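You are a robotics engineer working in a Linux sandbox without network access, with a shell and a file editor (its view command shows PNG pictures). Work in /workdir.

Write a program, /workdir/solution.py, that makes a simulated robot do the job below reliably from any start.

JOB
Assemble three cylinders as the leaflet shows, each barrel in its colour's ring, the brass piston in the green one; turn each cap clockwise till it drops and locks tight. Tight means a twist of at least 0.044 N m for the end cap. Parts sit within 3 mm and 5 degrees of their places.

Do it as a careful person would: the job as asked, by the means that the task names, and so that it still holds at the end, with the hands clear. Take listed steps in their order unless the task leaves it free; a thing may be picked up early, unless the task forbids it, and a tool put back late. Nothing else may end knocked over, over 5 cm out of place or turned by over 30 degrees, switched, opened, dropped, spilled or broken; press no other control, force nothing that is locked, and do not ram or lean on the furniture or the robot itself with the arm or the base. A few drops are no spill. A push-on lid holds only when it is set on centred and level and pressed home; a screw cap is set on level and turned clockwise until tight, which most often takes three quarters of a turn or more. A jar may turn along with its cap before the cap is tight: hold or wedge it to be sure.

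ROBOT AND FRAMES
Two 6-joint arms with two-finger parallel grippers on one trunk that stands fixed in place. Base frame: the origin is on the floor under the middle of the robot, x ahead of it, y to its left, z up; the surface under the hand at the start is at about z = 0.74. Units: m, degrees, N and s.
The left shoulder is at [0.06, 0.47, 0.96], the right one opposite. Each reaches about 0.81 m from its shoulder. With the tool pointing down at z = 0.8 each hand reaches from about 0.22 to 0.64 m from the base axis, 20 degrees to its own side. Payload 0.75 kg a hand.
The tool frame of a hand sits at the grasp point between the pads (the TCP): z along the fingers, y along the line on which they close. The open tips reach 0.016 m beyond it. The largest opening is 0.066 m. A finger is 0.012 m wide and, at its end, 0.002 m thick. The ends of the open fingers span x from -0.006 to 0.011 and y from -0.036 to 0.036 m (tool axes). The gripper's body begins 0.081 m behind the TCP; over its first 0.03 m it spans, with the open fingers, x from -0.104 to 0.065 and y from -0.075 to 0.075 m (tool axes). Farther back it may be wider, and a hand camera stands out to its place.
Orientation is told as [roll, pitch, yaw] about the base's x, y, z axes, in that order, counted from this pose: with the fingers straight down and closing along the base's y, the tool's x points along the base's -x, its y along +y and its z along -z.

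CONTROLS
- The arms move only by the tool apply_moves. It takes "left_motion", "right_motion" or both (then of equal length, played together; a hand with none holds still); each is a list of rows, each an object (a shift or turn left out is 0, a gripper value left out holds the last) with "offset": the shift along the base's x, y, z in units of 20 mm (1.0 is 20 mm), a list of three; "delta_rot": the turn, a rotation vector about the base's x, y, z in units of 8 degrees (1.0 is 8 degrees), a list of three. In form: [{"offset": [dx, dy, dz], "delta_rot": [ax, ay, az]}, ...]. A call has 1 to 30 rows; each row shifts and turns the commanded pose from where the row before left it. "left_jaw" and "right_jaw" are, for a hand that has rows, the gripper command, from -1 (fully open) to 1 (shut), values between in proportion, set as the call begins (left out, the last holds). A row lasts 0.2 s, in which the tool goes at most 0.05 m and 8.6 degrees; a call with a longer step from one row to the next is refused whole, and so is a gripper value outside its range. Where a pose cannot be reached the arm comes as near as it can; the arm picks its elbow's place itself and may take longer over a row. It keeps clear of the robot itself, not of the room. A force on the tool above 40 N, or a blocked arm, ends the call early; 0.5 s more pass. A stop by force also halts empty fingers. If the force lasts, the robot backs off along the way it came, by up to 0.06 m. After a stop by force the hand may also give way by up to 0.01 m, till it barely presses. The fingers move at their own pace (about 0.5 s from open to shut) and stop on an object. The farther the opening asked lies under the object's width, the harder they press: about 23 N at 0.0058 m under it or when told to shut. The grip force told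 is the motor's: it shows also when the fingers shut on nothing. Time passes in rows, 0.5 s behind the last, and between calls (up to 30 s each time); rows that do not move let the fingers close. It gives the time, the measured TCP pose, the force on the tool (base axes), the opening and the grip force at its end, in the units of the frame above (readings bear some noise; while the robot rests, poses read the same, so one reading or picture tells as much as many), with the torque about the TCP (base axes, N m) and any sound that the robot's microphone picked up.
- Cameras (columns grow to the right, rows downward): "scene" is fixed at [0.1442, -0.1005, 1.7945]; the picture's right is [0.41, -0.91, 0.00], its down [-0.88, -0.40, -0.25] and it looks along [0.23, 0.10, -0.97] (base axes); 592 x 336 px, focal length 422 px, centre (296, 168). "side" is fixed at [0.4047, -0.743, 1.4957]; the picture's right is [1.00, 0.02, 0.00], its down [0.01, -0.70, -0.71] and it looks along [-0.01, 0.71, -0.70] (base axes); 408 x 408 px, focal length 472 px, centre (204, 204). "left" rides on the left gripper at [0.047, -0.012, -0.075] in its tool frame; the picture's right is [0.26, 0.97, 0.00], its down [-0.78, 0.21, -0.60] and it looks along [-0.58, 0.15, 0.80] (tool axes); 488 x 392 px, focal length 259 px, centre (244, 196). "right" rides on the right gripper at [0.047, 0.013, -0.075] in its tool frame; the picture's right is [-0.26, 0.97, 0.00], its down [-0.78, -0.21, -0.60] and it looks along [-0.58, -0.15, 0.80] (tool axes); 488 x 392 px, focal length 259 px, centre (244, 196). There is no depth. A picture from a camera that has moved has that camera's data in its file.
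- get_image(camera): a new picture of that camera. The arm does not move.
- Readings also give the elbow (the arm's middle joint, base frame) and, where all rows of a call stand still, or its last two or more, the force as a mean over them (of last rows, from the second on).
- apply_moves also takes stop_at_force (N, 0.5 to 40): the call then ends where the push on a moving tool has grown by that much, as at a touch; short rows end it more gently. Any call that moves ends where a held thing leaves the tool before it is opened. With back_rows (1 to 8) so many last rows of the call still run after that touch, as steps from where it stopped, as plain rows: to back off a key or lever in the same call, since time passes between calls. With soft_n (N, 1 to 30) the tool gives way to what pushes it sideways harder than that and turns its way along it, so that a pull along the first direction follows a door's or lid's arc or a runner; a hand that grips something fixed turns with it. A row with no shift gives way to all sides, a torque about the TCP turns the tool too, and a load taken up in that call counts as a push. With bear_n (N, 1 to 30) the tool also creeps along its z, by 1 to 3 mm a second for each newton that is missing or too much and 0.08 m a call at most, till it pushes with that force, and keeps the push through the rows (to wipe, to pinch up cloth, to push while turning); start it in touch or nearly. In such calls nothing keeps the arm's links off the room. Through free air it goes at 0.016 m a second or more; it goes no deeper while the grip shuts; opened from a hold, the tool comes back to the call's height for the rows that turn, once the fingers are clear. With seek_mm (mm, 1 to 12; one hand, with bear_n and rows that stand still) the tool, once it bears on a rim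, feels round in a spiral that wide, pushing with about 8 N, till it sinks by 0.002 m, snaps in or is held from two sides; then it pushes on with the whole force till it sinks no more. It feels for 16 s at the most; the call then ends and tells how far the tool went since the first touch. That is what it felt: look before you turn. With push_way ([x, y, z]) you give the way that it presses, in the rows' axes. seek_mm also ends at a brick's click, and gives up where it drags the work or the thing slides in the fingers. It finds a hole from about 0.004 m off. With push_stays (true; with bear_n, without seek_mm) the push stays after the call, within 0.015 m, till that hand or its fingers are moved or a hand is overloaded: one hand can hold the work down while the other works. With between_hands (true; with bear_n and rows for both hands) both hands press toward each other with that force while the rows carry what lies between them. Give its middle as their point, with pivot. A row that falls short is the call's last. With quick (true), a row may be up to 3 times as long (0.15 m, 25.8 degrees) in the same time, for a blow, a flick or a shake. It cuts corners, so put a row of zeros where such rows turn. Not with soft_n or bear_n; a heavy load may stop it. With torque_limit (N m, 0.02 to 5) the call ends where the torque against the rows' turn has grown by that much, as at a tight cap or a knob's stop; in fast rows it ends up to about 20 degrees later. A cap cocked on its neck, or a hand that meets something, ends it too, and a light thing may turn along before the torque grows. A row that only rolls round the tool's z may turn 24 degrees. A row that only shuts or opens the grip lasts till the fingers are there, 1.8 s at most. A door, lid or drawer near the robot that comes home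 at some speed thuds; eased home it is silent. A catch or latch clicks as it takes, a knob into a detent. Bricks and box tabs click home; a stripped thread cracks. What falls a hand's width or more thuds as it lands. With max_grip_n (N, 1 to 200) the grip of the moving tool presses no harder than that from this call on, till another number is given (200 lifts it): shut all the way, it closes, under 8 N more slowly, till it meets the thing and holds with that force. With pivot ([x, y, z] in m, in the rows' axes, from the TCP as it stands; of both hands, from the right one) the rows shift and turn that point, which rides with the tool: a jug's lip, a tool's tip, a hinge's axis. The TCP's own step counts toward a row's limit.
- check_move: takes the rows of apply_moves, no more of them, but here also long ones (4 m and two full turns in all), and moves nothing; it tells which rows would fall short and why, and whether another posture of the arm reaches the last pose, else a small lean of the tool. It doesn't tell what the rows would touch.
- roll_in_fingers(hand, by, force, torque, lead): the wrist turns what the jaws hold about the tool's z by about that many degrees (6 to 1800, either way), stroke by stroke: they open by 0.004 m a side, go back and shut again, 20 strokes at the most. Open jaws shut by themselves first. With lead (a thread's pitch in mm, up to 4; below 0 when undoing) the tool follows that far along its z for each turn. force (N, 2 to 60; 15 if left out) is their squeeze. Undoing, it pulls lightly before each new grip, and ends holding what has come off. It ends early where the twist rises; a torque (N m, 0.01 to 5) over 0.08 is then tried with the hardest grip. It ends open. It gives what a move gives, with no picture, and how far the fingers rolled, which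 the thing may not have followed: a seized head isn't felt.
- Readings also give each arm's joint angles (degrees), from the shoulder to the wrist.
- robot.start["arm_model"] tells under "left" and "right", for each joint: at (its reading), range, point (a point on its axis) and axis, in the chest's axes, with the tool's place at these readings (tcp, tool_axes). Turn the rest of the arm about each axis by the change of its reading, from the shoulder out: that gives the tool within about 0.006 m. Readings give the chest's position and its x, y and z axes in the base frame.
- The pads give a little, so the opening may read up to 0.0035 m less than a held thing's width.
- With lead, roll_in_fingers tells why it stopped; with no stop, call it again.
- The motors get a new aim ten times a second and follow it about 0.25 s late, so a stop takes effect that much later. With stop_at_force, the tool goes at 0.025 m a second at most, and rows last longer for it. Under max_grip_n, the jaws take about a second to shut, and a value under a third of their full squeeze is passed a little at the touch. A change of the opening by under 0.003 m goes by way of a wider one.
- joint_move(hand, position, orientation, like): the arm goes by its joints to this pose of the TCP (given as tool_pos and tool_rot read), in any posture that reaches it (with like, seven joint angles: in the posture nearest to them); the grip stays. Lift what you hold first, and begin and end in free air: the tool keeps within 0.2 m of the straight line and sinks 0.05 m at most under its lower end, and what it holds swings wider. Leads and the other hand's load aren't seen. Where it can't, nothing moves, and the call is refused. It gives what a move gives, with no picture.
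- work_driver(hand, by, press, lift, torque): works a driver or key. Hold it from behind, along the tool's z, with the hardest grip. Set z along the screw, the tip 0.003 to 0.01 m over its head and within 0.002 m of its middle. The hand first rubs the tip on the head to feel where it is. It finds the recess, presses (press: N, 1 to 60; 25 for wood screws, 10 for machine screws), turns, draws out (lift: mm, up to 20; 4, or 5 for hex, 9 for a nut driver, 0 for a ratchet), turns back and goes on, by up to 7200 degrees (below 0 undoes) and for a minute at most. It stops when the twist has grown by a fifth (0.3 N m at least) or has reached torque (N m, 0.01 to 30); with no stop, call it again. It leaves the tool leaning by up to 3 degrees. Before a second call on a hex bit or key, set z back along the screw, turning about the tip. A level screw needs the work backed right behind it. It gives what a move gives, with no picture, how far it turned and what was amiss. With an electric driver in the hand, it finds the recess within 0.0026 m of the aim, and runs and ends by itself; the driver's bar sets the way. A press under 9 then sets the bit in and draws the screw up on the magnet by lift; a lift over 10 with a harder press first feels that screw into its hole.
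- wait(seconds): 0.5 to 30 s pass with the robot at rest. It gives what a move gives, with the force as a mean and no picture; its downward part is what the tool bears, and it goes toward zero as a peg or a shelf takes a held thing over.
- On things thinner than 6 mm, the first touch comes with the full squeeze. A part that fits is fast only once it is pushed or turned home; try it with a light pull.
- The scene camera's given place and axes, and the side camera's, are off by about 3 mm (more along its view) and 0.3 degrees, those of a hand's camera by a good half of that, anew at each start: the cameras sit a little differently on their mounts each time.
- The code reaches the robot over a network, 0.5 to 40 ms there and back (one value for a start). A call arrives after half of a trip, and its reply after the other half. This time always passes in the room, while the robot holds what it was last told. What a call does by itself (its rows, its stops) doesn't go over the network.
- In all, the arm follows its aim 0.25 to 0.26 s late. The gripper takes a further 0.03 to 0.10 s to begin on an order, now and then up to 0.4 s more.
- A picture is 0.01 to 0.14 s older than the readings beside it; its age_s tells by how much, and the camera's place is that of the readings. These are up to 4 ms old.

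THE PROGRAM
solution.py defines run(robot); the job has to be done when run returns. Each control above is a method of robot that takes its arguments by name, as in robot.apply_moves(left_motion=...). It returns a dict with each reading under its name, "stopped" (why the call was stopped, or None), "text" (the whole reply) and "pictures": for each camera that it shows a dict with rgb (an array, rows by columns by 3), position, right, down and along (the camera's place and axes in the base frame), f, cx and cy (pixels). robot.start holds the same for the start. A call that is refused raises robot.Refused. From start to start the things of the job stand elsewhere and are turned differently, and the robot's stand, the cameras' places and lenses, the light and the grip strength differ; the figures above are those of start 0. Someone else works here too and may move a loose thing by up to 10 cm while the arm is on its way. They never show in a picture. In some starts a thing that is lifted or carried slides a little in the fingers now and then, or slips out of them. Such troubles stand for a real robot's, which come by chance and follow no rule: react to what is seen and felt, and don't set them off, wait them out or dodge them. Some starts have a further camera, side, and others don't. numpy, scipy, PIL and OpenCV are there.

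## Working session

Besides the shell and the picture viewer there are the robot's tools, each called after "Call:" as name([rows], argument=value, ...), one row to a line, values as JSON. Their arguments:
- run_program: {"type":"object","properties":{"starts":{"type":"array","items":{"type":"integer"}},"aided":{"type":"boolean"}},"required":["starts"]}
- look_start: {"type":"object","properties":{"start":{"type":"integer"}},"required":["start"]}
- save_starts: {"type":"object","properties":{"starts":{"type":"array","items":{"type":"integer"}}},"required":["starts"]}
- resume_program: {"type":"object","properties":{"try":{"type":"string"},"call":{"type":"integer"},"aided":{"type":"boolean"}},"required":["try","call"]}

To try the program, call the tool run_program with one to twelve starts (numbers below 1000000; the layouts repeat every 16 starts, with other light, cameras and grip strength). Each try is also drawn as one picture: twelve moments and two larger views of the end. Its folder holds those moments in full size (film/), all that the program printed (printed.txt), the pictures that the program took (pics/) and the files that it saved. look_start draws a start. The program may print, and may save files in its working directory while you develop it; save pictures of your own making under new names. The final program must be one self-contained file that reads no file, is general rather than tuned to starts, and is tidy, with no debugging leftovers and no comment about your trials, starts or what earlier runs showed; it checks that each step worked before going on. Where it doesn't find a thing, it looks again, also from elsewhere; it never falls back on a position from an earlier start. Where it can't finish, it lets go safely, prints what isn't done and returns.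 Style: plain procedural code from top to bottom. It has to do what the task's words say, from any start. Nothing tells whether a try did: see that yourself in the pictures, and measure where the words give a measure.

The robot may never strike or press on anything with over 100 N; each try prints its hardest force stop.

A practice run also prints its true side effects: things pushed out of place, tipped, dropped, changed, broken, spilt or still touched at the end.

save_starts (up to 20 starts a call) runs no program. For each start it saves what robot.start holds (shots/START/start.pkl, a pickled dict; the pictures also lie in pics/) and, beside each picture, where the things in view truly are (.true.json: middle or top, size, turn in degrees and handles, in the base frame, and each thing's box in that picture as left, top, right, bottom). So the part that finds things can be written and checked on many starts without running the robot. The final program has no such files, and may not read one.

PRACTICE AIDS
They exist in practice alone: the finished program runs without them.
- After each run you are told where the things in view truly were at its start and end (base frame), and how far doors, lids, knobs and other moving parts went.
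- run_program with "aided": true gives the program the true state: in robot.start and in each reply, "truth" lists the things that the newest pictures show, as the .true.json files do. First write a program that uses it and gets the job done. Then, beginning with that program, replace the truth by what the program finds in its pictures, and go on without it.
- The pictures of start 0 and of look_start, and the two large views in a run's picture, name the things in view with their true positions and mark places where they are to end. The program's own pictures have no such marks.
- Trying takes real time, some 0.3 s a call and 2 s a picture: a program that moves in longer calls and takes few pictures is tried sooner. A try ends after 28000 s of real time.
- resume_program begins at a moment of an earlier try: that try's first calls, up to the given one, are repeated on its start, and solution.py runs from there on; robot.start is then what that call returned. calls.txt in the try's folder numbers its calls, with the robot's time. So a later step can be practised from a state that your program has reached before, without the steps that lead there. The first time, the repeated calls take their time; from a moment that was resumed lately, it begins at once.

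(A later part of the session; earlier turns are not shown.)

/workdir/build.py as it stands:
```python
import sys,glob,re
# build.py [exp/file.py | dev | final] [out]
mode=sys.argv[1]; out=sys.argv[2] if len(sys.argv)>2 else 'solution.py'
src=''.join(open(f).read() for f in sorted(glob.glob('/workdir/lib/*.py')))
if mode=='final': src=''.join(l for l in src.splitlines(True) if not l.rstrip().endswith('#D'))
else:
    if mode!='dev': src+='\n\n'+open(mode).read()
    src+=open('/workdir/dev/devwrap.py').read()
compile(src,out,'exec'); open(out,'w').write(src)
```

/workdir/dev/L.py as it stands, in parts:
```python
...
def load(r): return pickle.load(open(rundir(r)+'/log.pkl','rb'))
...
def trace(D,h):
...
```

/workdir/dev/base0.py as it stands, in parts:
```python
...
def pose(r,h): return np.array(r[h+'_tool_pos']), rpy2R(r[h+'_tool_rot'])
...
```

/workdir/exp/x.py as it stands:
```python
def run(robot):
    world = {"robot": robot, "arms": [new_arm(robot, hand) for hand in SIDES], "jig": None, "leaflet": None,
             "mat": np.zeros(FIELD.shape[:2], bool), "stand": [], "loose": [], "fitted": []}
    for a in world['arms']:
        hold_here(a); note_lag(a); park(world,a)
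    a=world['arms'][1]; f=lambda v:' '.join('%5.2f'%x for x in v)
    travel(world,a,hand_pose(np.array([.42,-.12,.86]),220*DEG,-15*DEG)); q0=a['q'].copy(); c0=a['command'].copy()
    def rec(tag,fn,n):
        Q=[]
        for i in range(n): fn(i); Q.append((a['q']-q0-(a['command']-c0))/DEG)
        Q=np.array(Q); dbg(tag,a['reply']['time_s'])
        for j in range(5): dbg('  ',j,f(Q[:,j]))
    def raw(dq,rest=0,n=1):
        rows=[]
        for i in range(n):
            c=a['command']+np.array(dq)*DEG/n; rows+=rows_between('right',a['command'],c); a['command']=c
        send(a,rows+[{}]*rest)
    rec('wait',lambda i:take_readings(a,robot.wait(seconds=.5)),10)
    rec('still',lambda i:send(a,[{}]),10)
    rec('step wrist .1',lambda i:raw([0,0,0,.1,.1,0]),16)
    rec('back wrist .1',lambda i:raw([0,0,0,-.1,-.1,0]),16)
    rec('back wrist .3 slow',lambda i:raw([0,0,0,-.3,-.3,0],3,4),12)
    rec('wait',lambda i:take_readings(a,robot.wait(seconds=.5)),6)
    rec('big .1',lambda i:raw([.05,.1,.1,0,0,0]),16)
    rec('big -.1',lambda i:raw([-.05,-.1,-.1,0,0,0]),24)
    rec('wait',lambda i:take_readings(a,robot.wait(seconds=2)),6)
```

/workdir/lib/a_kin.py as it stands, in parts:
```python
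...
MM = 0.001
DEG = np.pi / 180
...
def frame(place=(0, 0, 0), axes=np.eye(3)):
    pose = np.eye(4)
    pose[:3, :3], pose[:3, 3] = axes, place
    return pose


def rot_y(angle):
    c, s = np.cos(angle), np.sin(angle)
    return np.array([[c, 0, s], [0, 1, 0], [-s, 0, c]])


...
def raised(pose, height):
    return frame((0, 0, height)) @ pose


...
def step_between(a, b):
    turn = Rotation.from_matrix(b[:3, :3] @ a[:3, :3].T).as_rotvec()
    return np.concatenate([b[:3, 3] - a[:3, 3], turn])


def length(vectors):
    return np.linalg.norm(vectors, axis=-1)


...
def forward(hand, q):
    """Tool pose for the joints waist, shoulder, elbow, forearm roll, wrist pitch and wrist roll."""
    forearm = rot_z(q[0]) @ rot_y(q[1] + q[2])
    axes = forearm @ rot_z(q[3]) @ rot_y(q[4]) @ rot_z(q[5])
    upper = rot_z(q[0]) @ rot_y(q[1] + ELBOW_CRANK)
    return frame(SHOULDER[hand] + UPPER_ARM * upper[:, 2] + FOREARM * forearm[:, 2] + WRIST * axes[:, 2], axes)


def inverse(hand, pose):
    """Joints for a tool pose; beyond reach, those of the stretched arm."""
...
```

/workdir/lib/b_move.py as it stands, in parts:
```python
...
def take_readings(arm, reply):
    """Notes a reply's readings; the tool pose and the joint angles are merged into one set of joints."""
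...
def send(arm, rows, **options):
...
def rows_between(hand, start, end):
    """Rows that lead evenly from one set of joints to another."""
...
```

```bash
cd /workdir; cut -d' ' -f2- runs/022_start0/dbg.txt
```

```text
wait 26.60
   0  0.01  0.02  0.02  0.03  0.03  0.04  0.04  0.05  0.05  0.05
   1  0.02  0.06  0.05  0.08  0.09  0.09  0.10  0.12  0.13  0.13
   2 -0.06 -0.08 -0.08 -0.14 -0.16 -0.17 -0.22 -0.25 -0.27 -0.28
   3  0.00  0.01  0.00  0.01  0.01  0.01  0.01  0.01  0.01  0.01
   4  0.03  0.00 -0.03 -0.00 -0.01 -0.01 -0.02  0.01 -0.02 -0.02
still 33.80
   0  0.05  0.06  0.07  0.07  0.07  0.07  0.08  0.09  0.09  0.09
   1  0.14  0.14  0.15  0.17  0.18  0.19  0.19  0.19  0.18  0.19
   2 -0.30 -0.30 -0.31 -0.33 -0.36 -0.37 -0.37 -0.38 -0.34 -0.37
   3  0.01 -0.00 -0.00 -0.00 -0.00  0.00 -0.01 -0.01 -0.01 -0.01
   4 -0.03 -0.03 -0.03 -0.04 -0.01 -0.01 -0.01 -0.01 -0.07 -0.07
step wrist .1 45.40
   0  0.10  0.10  0.09  0.10  0.10  0.11  0.11  0.11  0.11  0.12  0.12  0.12  0.13  0.13  0.12  0.13
   1  0.20  0.20  0.21  0.21  0.21  0.21  0.21  0.22  0.23  0.25  0.23  0.24  0.25  0.25  0.26  0.26
   2 -0.38 -0.38 -0.34 -0.33 -0.36 -0.35 -0.35 -0.34 -0.34 -0.39 -0.36 -0.38 -0.41 -0.41 -0.41 -0.40
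   3 -0.11 -0.21 -0.31 -0.41 -0.28 -0.37 -0.47 -0.57 -0.67 -0.53 -0.63 -0.72 -0.29 -0.27 -0.38 -0.48
   4 -0.22 -0.32 -0.49 -0.58 -0.17 -0.27 -0.37 -0.48 -0.58  0.00 -0.09 -0.19 -0.28 -0.38 -0.59 -0.69
back wrist .1 57.00
   0  0.13  0.13  0.13  0.13  0.15  0.14  0.15  0.16  0.15  0.17  0.17  0.17  0.19  0.19  0.20  0.20
   1  0.26  0.26  0.28  0.28  0.31  0.31  0.32  0.32  0.31  0.33  0.35  0.35  0.34  0.34  0.34  0.36
   2 -0.37 -0.37 -0.40 -0.40 -0.40 -0.41 -0.42 -0.43 -0.42 -0.42 -0.43 -0.43 -0.43 -0.43 -0.44 -0.47
   3 -0.38 -0.27 -0.17 -0.07 -0.48 -0.39 -0.29 -0.19 -0.35 -0.31 -0.21 -0.11 -0.51 -0.41 -0.31 -0.21
   4 -0.59 -0.39 -0.20 -0.10 -0.04  0.06  0.15  0.26 -0.50 -0.40 -0.29 -0.19 -0.21 -0.11 -0.02  0.11
back wrist .3 slow 80.10
   0  0.18  0.18  0.19  0.19  0.22  0.21  0.22  0.24  0.26  0.25  0.28  0.29
   1  0.36  0.36  0.37  0.39  0.41  0.41  0.41  0.45  0.43  0.45  0.50  0.45
   2 -0.44 -0.44 -0.40 -0.46 -0.50 -0.50 -0.51 -0.51 -0.52 -0.53 -0.56 -0.56
   3 -0.12 -0.30  0.03 -0.38 -0.41 -0.08  0.24 -0.50 -0.19  0.10 -0.26 -0.36
   4 -0.58 -0.25 -0.22  0.13 -0.38 -0.18  0.08 -0.26 -0.20 -0.11  0.17 -0.19
wait 86.20
   0  0.31  0.31  0.30  0.31  0.32  0.32
   1  0.45  0.46  0.45  0.47  0.47  0.47
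   2 -0.56 -0.56 -0.55 -0.58 -0.56 -0.56
   3 -0.36 -0.36 -0.30 -0.30 -0.30 -0.30
   4 -0.19 -0.19 -0.19 -0.16 -0.16 -0.16
big .1 97.80
   0  0.29  0.25  0.21  0.21  0.20  0.21  0.19  0.26  0.21  0.23  0.20  0.15  0.11  0.28  0.23  0.26
   1  0.38  0.27  0.20  0.10  0.14  0.08  0.23  0.12  0.03 -0.07  0.04  0.12  0.04  0.10  0.08  0.03
   2 -0.62 -0.68 -0.83 -0.66 -0.74 -0.75 -0.85 -0.92 -0.73 -0.35 -0.46 -0.51 -0.62 -0.70 -0.77 -0.71
   3 -0.31 -0.31 -0.30 -0.38 -0.41 -0.48 -0.37 -0.39 -0.39 -0.45 -0.08 -0.28 -0.31 -0.41 -0.41 -0.49
   4 -0.37 -0.60 -0.22 -0.68 -0.55 -0.71 -0.10 -0.20 -0.52 -0.94 -0.62 -0.42 -0.43 -0.38 -0.41 -0.74
big -.1 115.60
   0  0.34  0.38  0.43  0.48  0.51  0.56  0.63  0.55  0.62  0.66  0.69  0.73  0.63  0.61  0.63  0.70  0.75  0.80  0.73  0.75  0.80  0.72  0.64  0.69
   1  0.14  0.23  0.33  0.43  0.58  0.68  0.80  0.89  0.96  1.05  1.15  1.20  1.30  1.24  1.38  1.45  1.51  1.61  1.54  1.60  1.71  1.50  1.58  1.50
   2 -0.63 -0.46 -0.38 -0.33 -0.32 -0.25 -0.31 -0.22 -0.17 -0.07 -0.19 -0.42 -0.35 -0.25 -0.26 -0.19 -0.07 -0.25 -0.32 -0.28 -0.47 -0.41 -0.28 -0.26
   3 -0.37 -0.12 -0.12 -0.12 -0.32 -0.32 -0.34  0.05  0.04  0.01  0.02  0.02 -0.00 -0.08 -0.11 -0.33 -0.38 -0.37 -0.50 -0.51 -0.49 -0.21 -0.11 -0.12
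   4 -0.53 -0.12 -0.29 -0.09 -0.35 -0.35 -0.08 -0.13 -0.41 -0.50 -0.10  0.21  0.01 -0.60 -0.08 -0.43 -0.39 -0.08 -0.18 -0.02  0.18 -0.28 -0.11 -0.28
wait 130.70
   0  0.68  0.64  0.64  0.61  0.60  0.60
   1  1.46  1.43  1.33  1.28  1.25  1.23
   2 -0.35 -0.39 -0.38 -0.40 -0.44 -0.49
   3 -0.11 -0.12 -0.12 -0.13 -0.12 -0.09
   4 -0.26 -0.30 -0.28 -0.28 -0.26 -0.28
```

```bash
cd /workdir; python3 - <<'E'
s=open('exp/x.py').read()
s=s[:s.index("    rec('wait',lambda")].replace("for j in range(5)","for j in J").replace("def rec(tag,fn,n)","def rec(tag,fn,n,J=range(6))")
s+='''    rec('roll .2',lambda i:raw([0,0,0,0,0,.2]),24,[5])
    for d in (1.3,2.5):
        rec('wrist .1 dither %s'%d,lambda i:raw([0,0,0,.1,.1,d*(-1)**i]),12,[3,4,5])
        rec('wrist -.1 dither',lambda i:raw([0,0,0,-.1,-.1,d*(-1)**i]),12,[3,4,5])
    rec('big .1',lambda i:raw([.05,.1,.1,0,0,d*(-1)**i]),18,range(5))
    rec('big -.1',lambda i:raw([-.05,-.1,-.1,0,0,d*(-1)**i]),26,range(5))
'''
open('exp/x.py','w').write(s)
E
python3 build.py exp/x.py
```

```text
(no output)
```

Call:
run_program(starts=[0], aided=true)

```text
start 0: the program ran to its end; ended at 102 s after 122 calls; force stops 0; side effects: none; picture: runs/023_start0/film.png
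truly, at the start (base frame, m): wide-bore barrel middle [0.414, 0.263, 0.752], turned 66.0 degrees; large piston middle [0.331, -0.089, 0.751], turned -131.0 degrees; coil spring middle [0.522, -0.215, 0.748], turned 28.0 degrees; narrow-bore barrel middle [0.373, 0.155, 0.752], turned 6.0 degrees; small piston middle [0.389, -0.115, 0.751], turned -68.0 degrees; coil spring middle [0.65, -0.359, 0.748], turned 99.0 degrees; wide-bore barrel middle [0.388, 0.06, 0.752], turned 67.0 degrees; large piston middle [0.544, -0.128, 0.751], turned 85.0 degrees; coil spring middle [0.563, -0.186, 0.748], turned -47.0 degrees; end cap middle [0.398, -0.223, 0.764], turned -102.0 degrees; end cap middle [0.386, -0.28, 0.764], turned -67.0 degrees; end cap middle [0.374, -0.337, 0.764], turned -32.0 degrees; red tape gun middle [0.459, 0.419, 0.769], turned 10.0 degrees; cap stand middle [0.386, -0.28, 0.752], turned -102.0 degrees
truly, at the end (base frame, m): wide-bore barrel middle [0.414, 0.263, 0.752], turned 66.0 degrees; large piston middle [0.331, -0.089, 0.751], turned -131.0 degrees; coil spring middle [0.522, -0.215, 0.748], turned 28.0 degrees; narrow-bore barrel middle [0.373, 0.155, 0.752], turned 6.0 degrees; small piston middle [0.389, -0.115, 0.751], turned -68.0 degrees; coil spring middle [0.65, -0.359, 0.748], turned 99.0 degrees; wide-bore barrel middle [0.388, 0.06, 0.752], turned 67.0 degrees; large piston middle [0.544, -0.128, 0.751], turned 85.0 degrees; coil spring middle [0.563, -0.186, 0.748], turned -47.0 degrees; end cap middle [0.398, -0.223, 0.764], turned -102.0 degrees; end cap middle [0.386, -0.28, 0.764], turned -67.0 degrees; end cap middle [0.374, -0.337, 0.764], turned -32.0 degrees; cap stand middle [0.386, -0.28, 0.752], turned -102.0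 degrees; small parts tray middle [0.52, -0.325, 0.744], turned -90.0 degrees; red tape gun middle [0.459, 0.419, 0.769], turned 10.0 degrees; leaflet middle [0.735, -0.088, 0.873], turned -92.0 degrees
truly, parts that move: brown carton right wall turns from 90 (shut) to 0 (open) degrees: 2 at the start, 2 to 2 on the way, 2 at the end; brown carton back bottom flap turns from 90 (shut) to 0 (open) degrees: 0 at the start, 0 to 0 on the way, 0 at the end; brown carton back wall turns from 90 (shut) to 0 (open) degrees: 178 at the start, 178 to 178 on the way, 178 at the end
calls 122 real 32 cpu 1
```

```bash
cd /workdir; cut -d' ' -f2- runs/023_start0/dbg.txt
```

```text
roll .2 34.00
   5 -0.20 -0.17 -0.36 -0.56 -0.15 -0.29 -0.49 -0.08 -0.28 -0.37 -0.12 -0.32 -0.52 -0.22 -0.42 -0.18 -0.38 -0.46 -0.59 -0.46 -0.56 -0.35 -0.55 -0.09
wrist .1 dither 1.3 42.90
   3 -0.20 -0.07 -0.32 -0.46 -0.16 -0.11 -0.41 -0.45 -0.57 -0.33 -0.38 -0.10
   4 -0.04 -0.12 -0.22 -0.07 -0.09  0.02 -0.39 -0.30 -0.41 -0.48 -0.08 -0.07
   5 -0.81  0.02 -0.20  0.53 -0.74  0.10 -0.45  0.16 -0.25 -0.00 -0.47 -0.24
wrist -.1 dither 51.80
   3 -0.37 -0.37 -0.40 -0.40 -0.50 -0.28 -0.35 -0.53 -0.00 -0.09 -0.20 -0.30
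   4 -0.18  0.07 -0.26  0.20 -0.09 -0.41 -0.22 -0.08  0.09  0.10  0.07  0.08
   5 -0.43  0.32 -0.16  0.43 -0.36  0.02 -0.23  0.70 -0.58  0.14 -0.70  0.22
wrist .1 dither 2.5 60.50
   3 -0.41 -0.30 -0.37 -0.31 -0.27 -0.20 -0.27 -0.38 -0.32 -0.40 -0.29 -0.35
   4 -0.09  0.11 -0.18 -0.01 -0.15 -0.03 -0.03 -0.33  0.06 -0.30  0.03 -0.23
   5 -0.29  0.40 -0.48  0.19 -0.47  0.25 -0.48  0.34 -0.59  0.32 -0.60  0.25
wrist -.1 dither 69.20
   3 -0.10 -0.17 -0.13 -0.20 -0.19 -0.15 -0.10 -0.06  0.04 -0.19 -0.38 -0.16
   4 -0.01 -0.12 -0.19 -0.29 -0.17 -0.33 -0.21 -0.23  0.05 -0.09 -0.20 -0.13
   5 -0.49  0.20 -0.60  0.11 -0.77 -0.07 -0.88 -0.08 -1.15  0.03 -0.45  0.34
big .1 82.70
   0  0.18  0.13  0.07  0.04  0.07  0.03 -0.01  0.21  0.19  0.16  0.11  0.06  0.03  0.11  0.06  0.09  0.06  0.03
   1  0.40  0.26  0.16  0.16  0.17  0.29  0.19  0.13  0.11  0.06 -0.00  0.05  0.01  0.03  0.05 -0.01  0.19  0.12
   2 -0.62 -0.64 -0.54 -0.63 -0.75 -0.88 -0.73 -0.68 -0.75 -0.68 -0.75 -0.83 -0.81 -0.84 -0.85 -0.72 -0.75 -0.84
   3 -0.02 -0.39 -0.27 -0.20 -0.33 -0.30 -0.09 -0.41 -0.18 -0.40 -0.41 -0.06 -0.32 -0.41 -0.29 -0.39 -0.19 -0.26
   4 -0.12  0.10 -0.29 -0.07 -0.18  0.12 -0.11 -0.14  0.05 -0.19 -0.13 -0.10 -0.20 -0.19  0.00 -0.27  0.12 -0.07
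big -.1 101.90
   0  0.11  0.13  0.18  0.22  0.27  0.34  0.38  0.45  0.52  0.55  0.55  0.54  0.52  0.53  0.37  0.40  0.47  0.52  0.54  0.56  0.52  0.49  0.55  0.52  0.56  0.48
   1  0.22  0.38  0.47  0.56  0.70  0.73  0.84  0.92  1.04  1.15  1.19  1.31  1.39  1.48  1.55  1.60  1.44  1.38  1.42  1.47  1.48  1.37  1.46  1.53  1.58  1.39
   2 -0.72 -0.67 -0.55 -0.44 -0.40 -0.25 -0.36 -0.26 -0.20 -0.12  0.01 -0.10 -0.06 -0.24 -0.17 -0.23 -0.18 -0.05  0.02  0.11  0.06 -0.06  0.03  0.02 -0.07  0.02
   3 -0.30 -0.30 -0.23 -0.33 -0.33 -0.57 -0.17 -0.19 -0.39 -0.18 -0.20 -0.16 -0.08 -0.20 -0.20 -0.18 -0.28 -0.25 -0.30 -0.28 -0.28 -0.20 -0.25 -0.21 -0.19 -0.20
   4  0.13 -0.10 -0.11 -0.09 -0.02 -0.10  0.04 -0.07 -0.03 -0.09 -0.29 -0.23 -0.20 -0.17 -0.27  0.11 -0.32 -0.17 -0.21 -0.41 -0.29 -0.27 -0.29 -0.21 -0.11 -0.30
```

```bash
cd /workdir/dev; python3 - <<'E'
from L import *
f=lambda v:' '.join('%5.2f'%x for x in v)
T=trace(load('022_start0'),'right'); T=[t for t in T if 26<=t['i']<=57]
for j in (3,4):
    print('dq ',f(np.diff([t['q'][j]/DEG for t in T],prepend=T[0]['q'][j]/DEG))); print('tau',f([-t['tau'][j] for t in T]))
print('t  ',f(np.diff([t['r']['time_s'] for t in T],prepend=T[0]['r']['time_s'])))
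T=trace(load('023_start0'),'right'); T=[t for t in T if 6<=t['i']<=29]
for j in (5,):
    print('dq ',f(np.diff([t['q'][j]/DEG for t in T],prepend=T[0]['q'][j]/DEG))); print('tau',f([-t['tau'][j] for t in T]))
for j in (3,4): print('dq ',f(np.diff([t['q'][j]/DEG for t in T],prepend=T[0]['q'][j]/DEG)))
E
```

```text
dq   0.00 -0.00  0.00 -0.00  0.00  0.23  0.00  0.00  0.00 -0.00  0.25  0.00  0.00  0.53  0.12 -0.01  0.00 -0.00  0.01  0.00  0.00 -0.51 -0.02  0.00  0.00 -0.26 -0.06 -0.00  0.00 -0.51  0.00  0.00
tau -0.01 -0.02  0.05 -0.00 -0.13  0.05 -0.01 -0.01 -0.00 -0.08  0.04  0.21  0.03 -0.05  0.04  0.05 -0.02 -0.02  0.15  0.15 -0.06  0.09 -0.03  0.04  0.04 -0.09  0.04  0.13  0.05 -0.10 -0.02  0.08
dq   0.00 -0.05  0.00 -0.07  0.00  0.51 -0.00  0.00 -0.00 -0.01  0.68  0.01 -0.00  0.02 -0.00 -0.11 -0.00  0.00  0.10  0.09  0.00 -0.04 -0.00 -0.00  0.00 -0.85 -0.00  0.01  0.00 -0.12  0.00 -0.00
tau -0.41 -0.30 -0.06  0.01 -0.02 -0.17 -0.05  0.03  0.03  0.01 -0.65 -0.71 -0.23 -0.06  0.07  0.08  0.19  0.26 -0.09 -0.32 -0.22 -0.39 -0.23 -0.52 -0.57  0.02 -0.03 -0.19 -0.23 -0.35 -0.18 -0.25
t    0.00  0.70  0.70  0.80  0.70  0.70  0.70  0.80  0.70  0.70  0.70  0.80  0.70  0.70  0.70  0.70  0.80  0.70  0.70  0.70  0.80  0.70  0.70  0.70  0.70  0.80  0.80  0.70  0.70  0.80  0.70  0.70
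dq   0.00 -0.00  0.23  0.01  0.00  0.61  0.06  0.00  0.61 -0.00  0.11  0.46  0.00  0.00  0.50 -0.00  0.44  0.00  0.12  0.06  0.33  0.10  0.41 -0.00
tau -0.04 -0.06  0.01  0.03  0.01  0.06  0.01  0.04  0.03  0.02 -0.01 -0.00  0.03  0.02 -0.02  0.02  0.09  0.01  0.03  0.08  0.03  0.01  0.04  0.02
dq   0.00  0.00 -0.12  0.00 -0.00 -0.04 -0.02  0.00 -0.19 -0.00 -0.01 -0.02  0.00 -0.00 -0.01 -0.00  0.00  0.00  0.22 -0.02  0.03 -0.01 -0.02 -0.00
dq   0.00  0.02 -0.03 -0.03 -0.10  0.02  0.14 -0.00 -0.13 -0.00 -0.09  0.13  0.01 -0.01  0.06 -0.01  0.12  0.00 -0.42 -0.01  0.14  0.09  0.31 -0.00
```

```bash
cd /workdir; python3 - <<'E'
s=open('exp/x.py').read()
s=s[:s.index("    rec('roll .2'")].replace("def raw(dq,rest=0,n=1)","def raw(dq,rest=0,n=1,**o)").replace("send(a,rows+[{}]*rest)","send(a,rows+[{}]*rest,**o)")
s+='''    def jm(dq):
        a['command']=a['command']+np.array(dq)*DEG; pose=forward('right',a['command'])
        angles = Rotation.from_matrix(pose[:3, :3] @ rot_y(np.pi)).as_euler("xyz", degrees=True)
        take_readings(a,robot.joint_move(hand='right',position=pose[:3,3].tolist(),orientation=angles.tolist(),like=list(a['reply']['right_joint angles'])))
    for o in (dict(soft_n=30),dict(stop_at_force=40),dict(torque_limit=5),dict(quick=True)):
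        rec('wrist .1 %s'%o,lambda i:raw([0,0,0,.1,.1,0],**o),14,[3,4])
    rec('jm',lambda i:jm([0,0,0,.1,.1,0]),14,[3,4])
    def shift(d,**o):
        c=inverse('right',frame(d)@forward('right',a['command'])); raw((c-a['command'])/DEG,**o)
    rec('y .3',lambda i:shift((-.2*MM,.2*MM,0)),24,[0,3,4,5])
    rec('z .3',lambda i:shift((0,0,-.3*MM)),24,[1,2,3,4])
'''
open('exp/x.py','w').write(s)
E
python3 build.py exp/x.py
```

```text
(no output)
```

Call:
run_program(starts=[0], aided=true)

```text
start 0: the program ran to its end; ended at 102 s after 124 calls; force stops 0; side effects: none; picture: runs/024_start0/film.png
truly, at the start (base frame, m): wide-bore barrel middle [0.414, 0.263, 0.752], turned 66.0 degrees; large piston middle [0.331, -0.089, 0.751], turned -131.0 degrees; coil spring middle [0.522, -0.215, 0.748], turned 28.0 degrees; narrow-bore barrel middle [0.373, 0.155, 0.752], turned 6.0 degrees; small piston middle [0.389, -0.115, 0.751], turned -68.0 degrees; coil spring middle [0.65, -0.359, 0.748], turned 99.0 degrees; wide-bore barrel middle [0.388, 0.06, 0.752], turned 67.0 degrees; large piston middle [0.544, -0.128, 0.751], turned 85.0 degrees; coil spring middle [0.563, -0.186, 0.748], turned -47.0 degrees; end cap middle [0.398, -0.223, 0.764], turned -102.0 degrees; end cap middle [0.386, -0.28, 0.764], turned -67.0 degrees; end cap middle [0.374, -0.337, 0.764], turned -32.0 degrees; red tape gun middle [0.459, 0.419, 0.769], turned 10.0 degrees; cap stand middle [0.386, -0.28, 0.752], turned -102.0 degrees
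truly, at the end (base frame, m): wide-bore barrel middle [0.414, 0.263, 0.752], turned 66.0 degrees; large piston middle [0.331, -0.089, 0.751], turned -131.0 degrees; coil spring middle [0.522, -0.215, 0.748], turned 28.0 degrees; narrow-bore barrel middle [0.373, 0.155, 0.752], turned 6.0 degrees; small piston middle [0.389, -0.115, 0.751], turned -68.0 degrees; coil spring middle [0.65, -0.359, 0.748], turned 99.0 degrees; wide-bore barrel middle [0.388, 0.06, 0.752], turned 67.0 degrees; large piston middle [0.544, -0.128, 0.751], turned 85.0 degrees; coil spring middle [0.563, -0.186, 0.748], turned -47.0 degrees; end cap middle [0.398, -0.223, 0.764], turned -102.0 degrees; end cap middle [0.386, -0.28, 0.764], turned -67.0 degrees; end cap middle [0.374, -0.337, 0.764], turned -32.0 degrees; cap stand middle [0.386, -0.28, 0.752], turned -102.0 degrees; small parts tray middle [0.52, -0.325, 0.744], turned -90.0 degrees; red tape gun middle [0.459, 0.419, 0.769], turned 10.0 degrees; leaflet middle [0.735, -0.088, 0.873], turned -92.0 degrees
truly, parts that move: brown carton right wall turns from 90 (shut) to 0 (open) degrees: 2 at the start, 2 to 2 on the way, 2 at the end; brown carton back bottom flap turns from 90 (shut) to 0 (open) degrees: 0 at the start, 0 to 0 on the way, 0 at the end; brown carton back wall turns from 90 (shut) to 0 (open) degrees: 178 at the start, 178 to 178 on the way, 178 at the end
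calls 124 real 36 cpu 1
```

```bash
cd /workdir; cut -d' ' -f2- runs/024_start0/dbg.txt
```

```text
wrist .1 {'soft_n': 30} 26.60
   3 -0.10 -0.20 -0.30 -0.26 -0.36 -0.47 -0.58 -0.48 -0.58 -0.68 -0.77 -0.31 -0.43 -0.31
   4 -0.08 -0.30 -0.40 -0.42 -0.52 -0.60 -0.70 -0.09 -0.18 -0.28 -0.38 -0.61 -0.72 -0.30
wrist .1 {'stop_at_force': 40} 36.70
   3 -0.41 -0.50 -0.60 -0.69 -0.79 -0.67 -0.77 -0.87 -0.29 -0.39 -0.49 -0.59 -0.69 -0.60
   4 -0.31 -0.41 -0.39 -0.49 -0.60 -0.01 -0.11 -0.19 -0.20 -0.30 -0.40 -0.50 -0.61 -0.16
wrist .1 {'torque_limit': 5} 46.90
   3 -0.70 -0.80 -0.90 -0.55 -0.46 -0.56 -0.66 -0.76 -0.86 -0.96 -0.26 -0.37 -0.49 -0.59
   4 -0.21 -0.31 -0.42 -0.71 -0.12 -0.19 -0.29 -0.40 -0.44 -0.54 -0.21 -0.31 -0.41 -0.52
wrist .1 {'quick': True} 57.10
   3 -0.69 -0.77 -0.87 -0.97 -1.07 -0.41 -0.60 -0.70 -0.80 -0.90 -0.81 -0.91 -1.01 -0.58
   4 -0.62 -0.19 -0.26 -0.36 -0.46 -0.18 -0.29 -0.40 -0.50 -0.60 -0.07 -0.13 -0.23 -0.34
jm 67.30
   3 -0.67 -0.79 -0.39 -0.44 -0.53 -0.63 -0.73 -0.74 -0.79 -0.39 -0.49 -0.59 -0.69 -0.77
   4 -0.50 -0.69 -0.60 -0.70 -0.70 -0.76 -0.86 -0.26 -0.36 -0.29 -0.39 -0.49 -0.59 -0.28
y .3 84.60
   0  0.22  0.18  0.15  0.13  0.26  0.24  0.20  0.17  0.14  0.24  0.21  0.18  0.16  0.28  0.24  0.24  0.21  0.19  0.16  0.22  0.20  0.17  0.13  0.10
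   3 -0.76 -0.75 -0.74 -0.75 -0.75 -0.74 -0.73 -0.72 -0.73 -0.71 -0.70 -0.69 -0.70 -0.70 -0.69 -0.70 -0.69 -0.67 -0.68 -0.67 -0.68 -0.66 -0.65 -0.65
   4 -0.28 -0.28 -0.27 -0.27 -0.27 -0.27 -0.26 -0.26 -0.26 -0.26 -0.27 -0.26 -0.25 -0.26 -0.26 -0.26 -0.25 -0.25 -0.24 -0.31 -0.33 -0.30 -0.30 -0.31
   5  0.07  0.03 -0.00 -0.03  0.11  0.08  0.04 -0.00 -0.03  0.04  0.00 -0.03 -0.01  0.08  0.04  0.07  0.03 -0.00 -0.03  0.02 -0.01 -0.05 -0.09 -0.13
z .3 102.00
   1  0.62  0.60  0.56  0.53  0.50  0.47  0.45  0.43  0.41  0.38  0.36  0.34  0.32  0.30  0.28  0.22  0.21  0.17  0.15  0.12  0.11  0.10  0.07  0.06
   2 -0.39 -0.40 -0.42 -0.42 -0.41 -0.42 -0.44 -0.46 -0.48 -0.48 -0.49 -0.51 -0.52 -0.54 -0.56 -0.56 -0.57 -0.55 -0.56 -0.56 -0.56 -0.59 -0.59 -0.62
   3 -0.67 -0.72 -0.73 -0.74 -0.74 -0.74 -0.71 -0.72 -0.72 -0.73 -0.73 -0.73 -0.73 -0.73 -0.74 -0.74 -0.75 -0.75 -0.77 -0.78 -0.78 -0.78 -0.79 -0.78
   4 -0.29 -0.25 -0.29 -0.34 -0.33 -0.28 -0.34 -0.30 -0.24 -0.35 -0.30 -0.27 -0.22 -0.18 -0.14 -0.17 -0.23 -0.22 -0.18 -0.29 -0.25 -0.22 -0.17 -0.09
```

```bash
cd /workdir; python3 - <<'E'
s=open('exp/x.py').read()
s=s[:s.index("    def jm(dq)")]
s+='''    def via(dq,pre):
        c=a['command']+np.array(dq)*DEG; m=pre(c)
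        rows=rows_between('right',a['command'],m)+rows_between('right',m,c); a['command']=c; send(a,rows)
    for z in (1.5,3,6):
        rec('up %s'%z,lambda i:via([0,0,0,.1,.1,0],lambda c:inverse('right',raised(forward('right',c),z*MM))),14,[1,3,4])
    for d in (.2,.4):
        rec('shoulder %s'%d,lambda i:via([0,0,0,-.1,-.1,0],lambda c:c-np.array([0,d,0,0,0,0])*DEG),14,[1,3,4])
    for d in (.3,.6,1.5):
        rec('wrist %s'%d,lambda i:raw([0,0,0,d*(1 if i<7 else -1),d*(1 if i<7 else -1),0]),14,[3,4])
    rec('pitch only',lambda i:raw([0,0,0,0,.05,0]),24,[3,4])
'''
open('exp/x.py','w').write(s)
E
python3 build.py exp/x.py
```

```text
(no output)
```

Call:
run_program(starts=[0], aided=true)

```text
start 0: the program ran to its end; ended at 130 s after 142 calls; force stops 0; side effects: none; picture: runs/025_start0/film.png
truly, at the start (base frame, m): wide-bore barrel middle [0.414, 0.263, 0.752], turned 66.0 degrees; large piston middle [0.331, -0.089, 0.751], turned -131.0 degrees; coil spring middle [0.522, -0.215, 0.748], turned 28.0 degrees; narrow-bore barrel middle [0.373, 0.155, 0.752], turned 6.0 degrees; small piston middle [0.389, -0.115, 0.751], turned -68.0 degrees; coil spring middle [0.65, -0.359, 0.748], turned 99.0 degrees; wide-bore barrel middle [0.388, 0.06, 0.752], turned 67.0 degrees; large piston middle [0.544, -0.128, 0.751], turned 85.0 degrees; coil spring middle [0.563, -0.186, 0.748], turned -47.0 degrees; end cap middle [0.398, -0.223, 0.764], turned -102.0 degrees; end cap middle [0.386, -0.28, 0.764], turned -67.0 degrees; end cap middle [0.374, -0.337, 0.764], turned -32.0 degrees; red tape gun middle [0.459, 0.419, 0.769], turned 10.0 degrees; cap stand middle [0.386, -0.28, 0.752], turned -102.0 degrees
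truly, at the end (base frame, m): wide-bore barrel middle [0.414, 0.263, 0.752], turned 66.0 degrees; large piston middle [0.331, -0.089, 0.751], turned -131.0 degrees; coil spring middle [0.522, -0.215, 0.748], turned 28.0 degrees; narrow-bore barrel middle [0.373, 0.155, 0.752], turned 6.0 degrees; small piston middle [0.389, -0.115, 0.751], turned -68.0 degrees; coil spring middle [0.65, -0.359, 0.748], turned 99.0 degrees; wide-bore barrel middle [0.388, 0.06, 0.752], turned 67.0 degrees; large piston middle [0.544, -0.128, 0.751], turned 85.0 degrees; coil spring middle [0.563, -0.186, 0.748], turned -47.0 degrees; end cap middle [0.398, -0.223, 0.764], turned -102.0 degrees; end cap middle [0.386, -0.28, 0.764], turned -67.0 degrees; end cap middle [0.374, -0.337, 0.764], turned -32.0 degrees; cap stand middle [0.386, -0.28, 0.752], turned -102.0 degrees; small parts tray middle [0.52, -0.325, 0.744], turned -90.0 degrees; red tape gun middle [0.459, 0.419, 0.769], turned 10.0 degrees; leaflet middle [0.735, -0.088, 0.873], turned -92.0 degrees
truly, parts that move: brown carton right wall turns from 90 (shut) to 0 (open) degrees: 2 at the start, 2 to 2 on the way, 2 at the end; brown carton back bottom flap turns from 90 (shut) to 0 (open) degrees: 0 at the start, 0 to 0 on the way, 0 at the end; brown carton back wall turns from 90 (shut) to 0 (open) degrees: 178 at the start, 178 to 178 on the way, 178 at the end
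calls 142 real 44 cpu 1
```

```bash
cd /workdir; cut -d' ' -f2- runs/025_start0/dbg.txt
```

```text
up 1.5 29.40
   1  0.03  0.08  0.06  0.08  0.09  0.09  0.09  0.09  0.10  0.12  0.14  0.16  0.14  0.16
   3 -0.10 -0.19 -0.28 -0.44 -0.50 -0.59 -0.50 -0.59 -0.69 -0.79 -0.31 -0.38 -0.28 -0.35
   4 -0.08 -0.25 -0.40 -0.31 -0.41 -0.55  0.09 -0.02 -0.08 -0.23 -0.49 -0.72 -0.37 -0.49
up 3 42.40
   1  0.15  0.15  0.15  0.16  0.17  0.17  0.18  0.19  0.18  0.19  0.20  0.19  0.18  0.18
   3 -0.43 -0.50 -0.38 -0.48 -0.57 -0.67 -0.72 -0.82 -0.31 -0.41 -0.52 -0.62 -0.49 -0.59
   4 -0.52 -0.72 -0.13 -0.33 -0.20 -0.30 -0.27 -0.31 -0.38 -0.39 -0.50 -0.65 -0.10 -0.16
up 6 55.50
   1  0.19  0.20  0.23  0.19  0.22  0.24  0.24  0.25  0.26  0.26  0.28  0.28  0.29  0.28
   3 -0.69 -0.79 -0.87 -0.99 -0.44 -0.49 -0.58 -0.67 -0.78 -0.86 -0.97 -0.50 -0.57 -0.62
   4 -0.40 -0.11 -0.49 -0.21 -0.21 -0.40 -0.40 -0.24 -0.41 -0.21 -0.32 -0.05 -0.01 -0.21
shoulder 0.2 68.60
   1  0.28  0.29  0.28  0.29  0.34  0.33  0.34  0.37  0.31  0.32  0.34  0.38  0.36  0.37
   3 -0.52 -0.42 -0.33 -0.22 -0.70 -0.53 -0.41 -0.37 -0.60 -0.49 -0.40 -0.52 -0.68 -0.59
   4 -0.11 -0.41 -0.41 -0.28 -0.47 -0.16 -0.63 -0.49 -0.58 -0.38 -0.20 -0.50  0.01 -0.09
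shoulder 0.4 81.50
   1  0.38  0.37  0.37  0.37  0.38  0.41  0.41  0.38  0.40  0.39  0.36  0.36  0.37  0.36
   3 -0.57 -0.59 -0.48 -0.37 -0.29 -0.88 -0.80 -0.70 -0.50 -0.70 -0.68 -0.60 -0.59 -0.90
   4 -0.40 -0.63 -0.48 -0.28 -0.59 -0.73 -0.62 -0.81 -0.88 -0.61 -0.99 -0.79 -1.13 -0.41
wrist 0.3 91.90
   3 -0.58 -0.87 -0.97 -0.68 -0.78 -1.08 -0.59 -0.45 -0.60 -0.62 -0.30 -0.67 -0.37 -0.28
   4 -0.76 -1.01 -0.62 -0.91 -0.50 -0.77 -0.60 -0.47 -0.21 -0.61 -0.31 -0.46 -0.17 -0.50
wrist 0.6 102.50
   3 -0.77 -0.90 -0.60 -1.05 -0.99 -0.92 -0.68 -0.80 -0.49 -0.56 -0.90 -0.48 -0.60 -0.65
   4 -0.68 -0.99 -0.59 -0.59 -0.79 -1.02 -0.57 -0.42 -0.50 -0.22 -0.52 -0.54 -0.22 -0.28
wrist 1.5 112.60
   3 -0.70 -1.10 -0.82 -1.09 -0.89 -0.82 -0.72 -0.70 -0.30 -0.37 -0.58 -0.65 -0.51 -0.47
   4 -0.60 -0.75 -1.01 -0.58 -0.61 -0.90 -0.72 -0.51 -0.49 -0.38 -0.40 -0.43 -0.51 -0.36
pitch only 130.00
   3 -0.47 -0.47 -0.49 -0.49 -0.49 -0.49 -0.93 -0.92 -0.92 -0.92 -0.91 -0.91 -0.88 -0.89 -0.88 -0.86 -0.87 -0.86 -0.86 -0.86 -0.86 -0.86 -0.81 -0.81
   4 -0.47 -0.52 -0.76 -0.81 -0.86 -0.91 -0.68 -0.59 -0.64 -0.69 -0.75 -0.49 -0.54 -0.60 -0.63 -0.31 -0.34 -0.39 -0.44 -0.49 -0.54 -0.30 -0.26 -0.31
```

```bash
cd /workdir/dev; python3 - <<'E'
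from L import *
for r,a,b in (('022_start0',27,58),('023_start0',7,30),('025_start0',119,142)):
    T=trace(load(r),'right'); print(r)
    for p,t in zip(T,T[1:]):
        if a<=t['i']<=b:
            d=step_between(forward('right',np.r_[p['c'][:3],p['q'][3:]]),forward('right',np.r_[p['c'][:3],t['q'][3:]]))[3:]/DEG
            if length(d)>.13:
                P=forward('right',t['c']); e=Rotation.from_matrix(P[:3,:3]@rot_y(np.pi)).as_euler('xyz',degrees=True)
                print(t['i'],'base',d,'tool',d@P[:3,:3],'%.2f'%length(d),'dq',(t['q']-p['q'])[3:]/DEG,'euler',e,'pos',P[:3,3]*1000)
E
```

```text
022_start0
31 base [-0.21  0.51 -0.13] tool [ 0.12 -0.52  0.18] 0.57 dq [0.23 0.51 0.02] euler [  -0.42   15.54 -140.17] pos [ 415.66 -121.09  876.84]
36 base [-0.34  0.63 -0.1 ] tool [ 0.11 -0.7   0.14] 0.72 dq [ 0.25  0.68 -0.03] euler [  -0.82   15.01 -140.51] pos [ 413.58 -121.39  876.36]
39 base [ 0.33  0.35 -0.26] tool [ 0.39 -0.06  0.38] 0.54 dq [0.53 0.02 0.02] euler [  -1.07   14.68 -140.72] pos [ 412.32 -121.56  876.09]
47 base [-0.29 -0.34  0.21] tool [-0.37  0.07 -0.31] 0.49 dq [-0.51 -0.04  0.03] euler [  -0.91   14.9  -140.58] pos [ 413.16 -121.45  876.27]
51 base [ 0.47 -0.74  0.01] tool [-0.11  0.87 -0.04] 0.88 dq [-0.26 -0.85  0.13] euler [  -0.58   15.33 -140.31] pos [ 414.83 -121.21  876.65]
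55 base [-0.23 -0.4   0.25] tool [-0.35  0.16 -0.36] 0.53 dq [-0.51 -0.12 -0.01] euler [  -0.25   15.76 -140.03] pos [ 416.49 -120.97  877.04]
023_start0
8 base [-0.01 -0.05 -0.17] tool [-0.08  0.04  0.15] 0.17 dq [-0.12 -0.03  0.23] euler [  -0.12   16.08 -140.23] pos [ 417.74 -120.77  877.34]
11 base [ 0.09  0.1  -0.57] tool [-0.03 -0.02  0.58] 0.58 dq [-0.04  0.02  0.61] euler [  -0.3    16.08 -140.85] pos [ 417.74 -120.77  877.34]
12 base [-0.1   0.1  -0.05] tool [-0.03 -0.14  0.05] 0.15 dq [-0.02  0.14  0.06] euler [  -0.35   16.07 -141.06] pos [ 417.74 -120.77  877.34]
14 base [ 0.1 -0.1 -0.5] tool [-0.13  0.14  0.48] 0.51 dq [-0.19 -0.13  0.61] euler [  -0.47   16.07 -141.48] pos [ 417.74 -120.77  877.34]
16 base [ 0.08 -0.05 -0.1 ] tool [0.   0.09 0.1 ] 0.14 dq [-0.01 -0.09  0.11] euler [  -0.58   16.07 -141.9 ] pos [ 417.74 -120.77  877.34]
17 base [-0.01  0.15 -0.43] tool [-0.04 -0.12  0.44] 0.46 dq [-0.02  0.13  0.46] euler [  -0.64   16.07 -142.1 ] pos [ 417.74 -120.77  877.34]
20 base [ 0.05  0.13 -0.48] tool [-0.02 -0.06  0.49] 0.50 dq [-0.01  0.06  0.5 ] euler [  -0.82   16.06 -142.73] pos [ 417.74 -120.77  877.34]
22 base [ 0.01  0.16 -0.42] tool [-0.02 -0.11  0.44] 0.45 dq [0.   0.12 0.44] euler [  -0.93   16.05 -143.14] pos [ 417.74 -120.77  877.34]
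24 base [ 0.47 -0.13 -0.21] tool [0.23 0.39 0.28] 0.53 dq [ 0.22 -0.42  0.12] euler [  -1.05   16.05 -143.56] pos [ 417.74 -120.77  877.34]
26 base [-0.01  0.18 -0.34] tool [-0.   -0.15  0.35] 0.38 dq [0.03 0.14 0.33] euler [  -1.16   16.04 -143.98] pos [ 417.74 -120.77  877.34]
27 base [-0.05  0.07 -0.1 ] tool [-0.02 -0.08  0.1 ] 0.13 dq [-0.01  0.09  0.1 ] euler [  -1.22   16.03 -144.18] pos [ 417.74 -120.77  877.34]
28 base [-0.15  0.28 -0.39] tool [-0.07 -0.3   0.4 ] 0.50 dq [-0.02  0.31  0.41] euler [  -1.28   16.03 -144.39] pos [ 417.74 -120.77  877.34]
30 base [ 0.17 -0.16 -0.54] tool [-0.1   0.24  0.52] 0.58 dq [-0.19 -0.21  0.66] euler [  -1.39   16.02 -144.81] pos [ 417.74 -120.77  877.34]
025_start0
121 base [ 0.12 -0.15  0.01] tool [ 0.01  0.19 -0.02] 0.19 dq [-0.02 -0.19 -0.01] euler [  -1.13   14.43 -140.78] pos [ 411.54 -121.98  875.86]
125 base [-0.44 -0.05  0.04] tool [-0.35 -0.24 -0.13] 0.44 dq [-0.44  0.27  0.16] euler [  -1.11   14.23 -140.78] pos [ 411.07 -122.46  875.69]
126 base [-0.09  0.1  -0.  ] tool [-0.01 -0.14  0.  ] 0.14 dq [ 0.01  0.14 -0.  ] euler [  -1.11   14.18 -140.78] pos [ 410.95 -122.58  875.65]
130 base [-0.22  0.22  0.01] tool [-0.03 -0.31 -0.01] 0.31 dq [ 0.    0.31 -0.01] euler [  -1.09   13.98 -140.77] pos [ 410.47 -123.06  875.48]
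134 base [-0.24  0.27 -0.02] tool [-0.02 -0.36  0.02] 0.36 dq [0.02 0.36 0.  ] euler [  -1.07   13.78 -140.77] pos [ 409.99 -123.53  875.31]
140 base [-0.21  0.2   0.02] tool [-0.03 -0.29 -0.02] 0.29 dq [-0.    0.29 -0.02] euler [  -1.03   13.48 -140.76] pos [ 409.27 -124.25  875.06]
```

```bash
cd /workdir/dev; cat > t16.py <<'E'
from L import *
S=[]
for r,a,b in (('022_start0',27,76),('023_start0',7,78),('024_start0',7,76),('025_start0',7,142)):
    S+=[t for t in trace(load(r),'right') if a<=t['i']<=b]
P=np.array([forward('right',t['c']) for t in S]); Q=np.array([t['q'] for t in S]); C=np.array([t['c'] for t in S])
R=Rotation.from_matrix(P[:,:3,:3]); Rm=Rotation.from_matrix([forward('right',np.r_[c[:3],q[3:]-(Q-C).mean(0)[3:]])[:3,:3] for c,q in zip(C,Q)])
D=Rotation.from_matrix(rot_y(np.pi))
par={'quat':lambda R:R.as_quat(canonical=True),'mat':lambda R:R.as_matrix().reshape(-1,9),'rotvec':lambda R:R.as_rotvec(),'rotvecD':lambda R:(R*D).as_rotvec(),'euler':lambda R:(R*D).as_euler('xyz'),'EULER':lambda R:(R*D).as_euler('XYZ')}
print((Q-C).std(0)/DEG)
X={k:(f(R),f(Rm)) for k,f in par.items()}; X['joint']=(C[:,3:],Q[:,3:])
for k,(x,y) in X.items():
    out=[]
    for j in range(x.shape[1]):
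        e=y[:,j]-x[:,j]; e-=e.mean(); st=np.geomspace(.001,.02,900)
        pw=abs(np.exp(2j*np.pi*x[:,j]/st[:,None])@e)/len(e)/e.std()*2**.5; out.append('%.4f:%.2f'%(st[pw.argmax()],pw.max()))
    print(k,*out)
E
python3 t16.py
```

```text
[0.11 0.15 0.12 0.26 0.26 0.3 ]
quat 0.0125:0.33 0.0173:0.28 0.0011:0.39 0.0027:0.28
mat 0.0022:0.30 0.0015:0.37 0.0022:0.53 0.0012:0.31 0.0010:0.37 0.0031:0.30 0.0172:0.28 0.0014:0.39 0.0170:0.46
rotvec 0.0200:0.36 0.0015:0.34 0.0034:0.43
rotvecD 0.0029:0.46 0.0074:0.26 0.0025:0.33
euler 0.0014:0.36 0.0019:0.28 0.0024:0.37
EULER 0.0040:0.30 0.0022:0.60 0.0026:0.30
joint 0.0018:0.51 0.0018:0.40 0.0042:0.53
```

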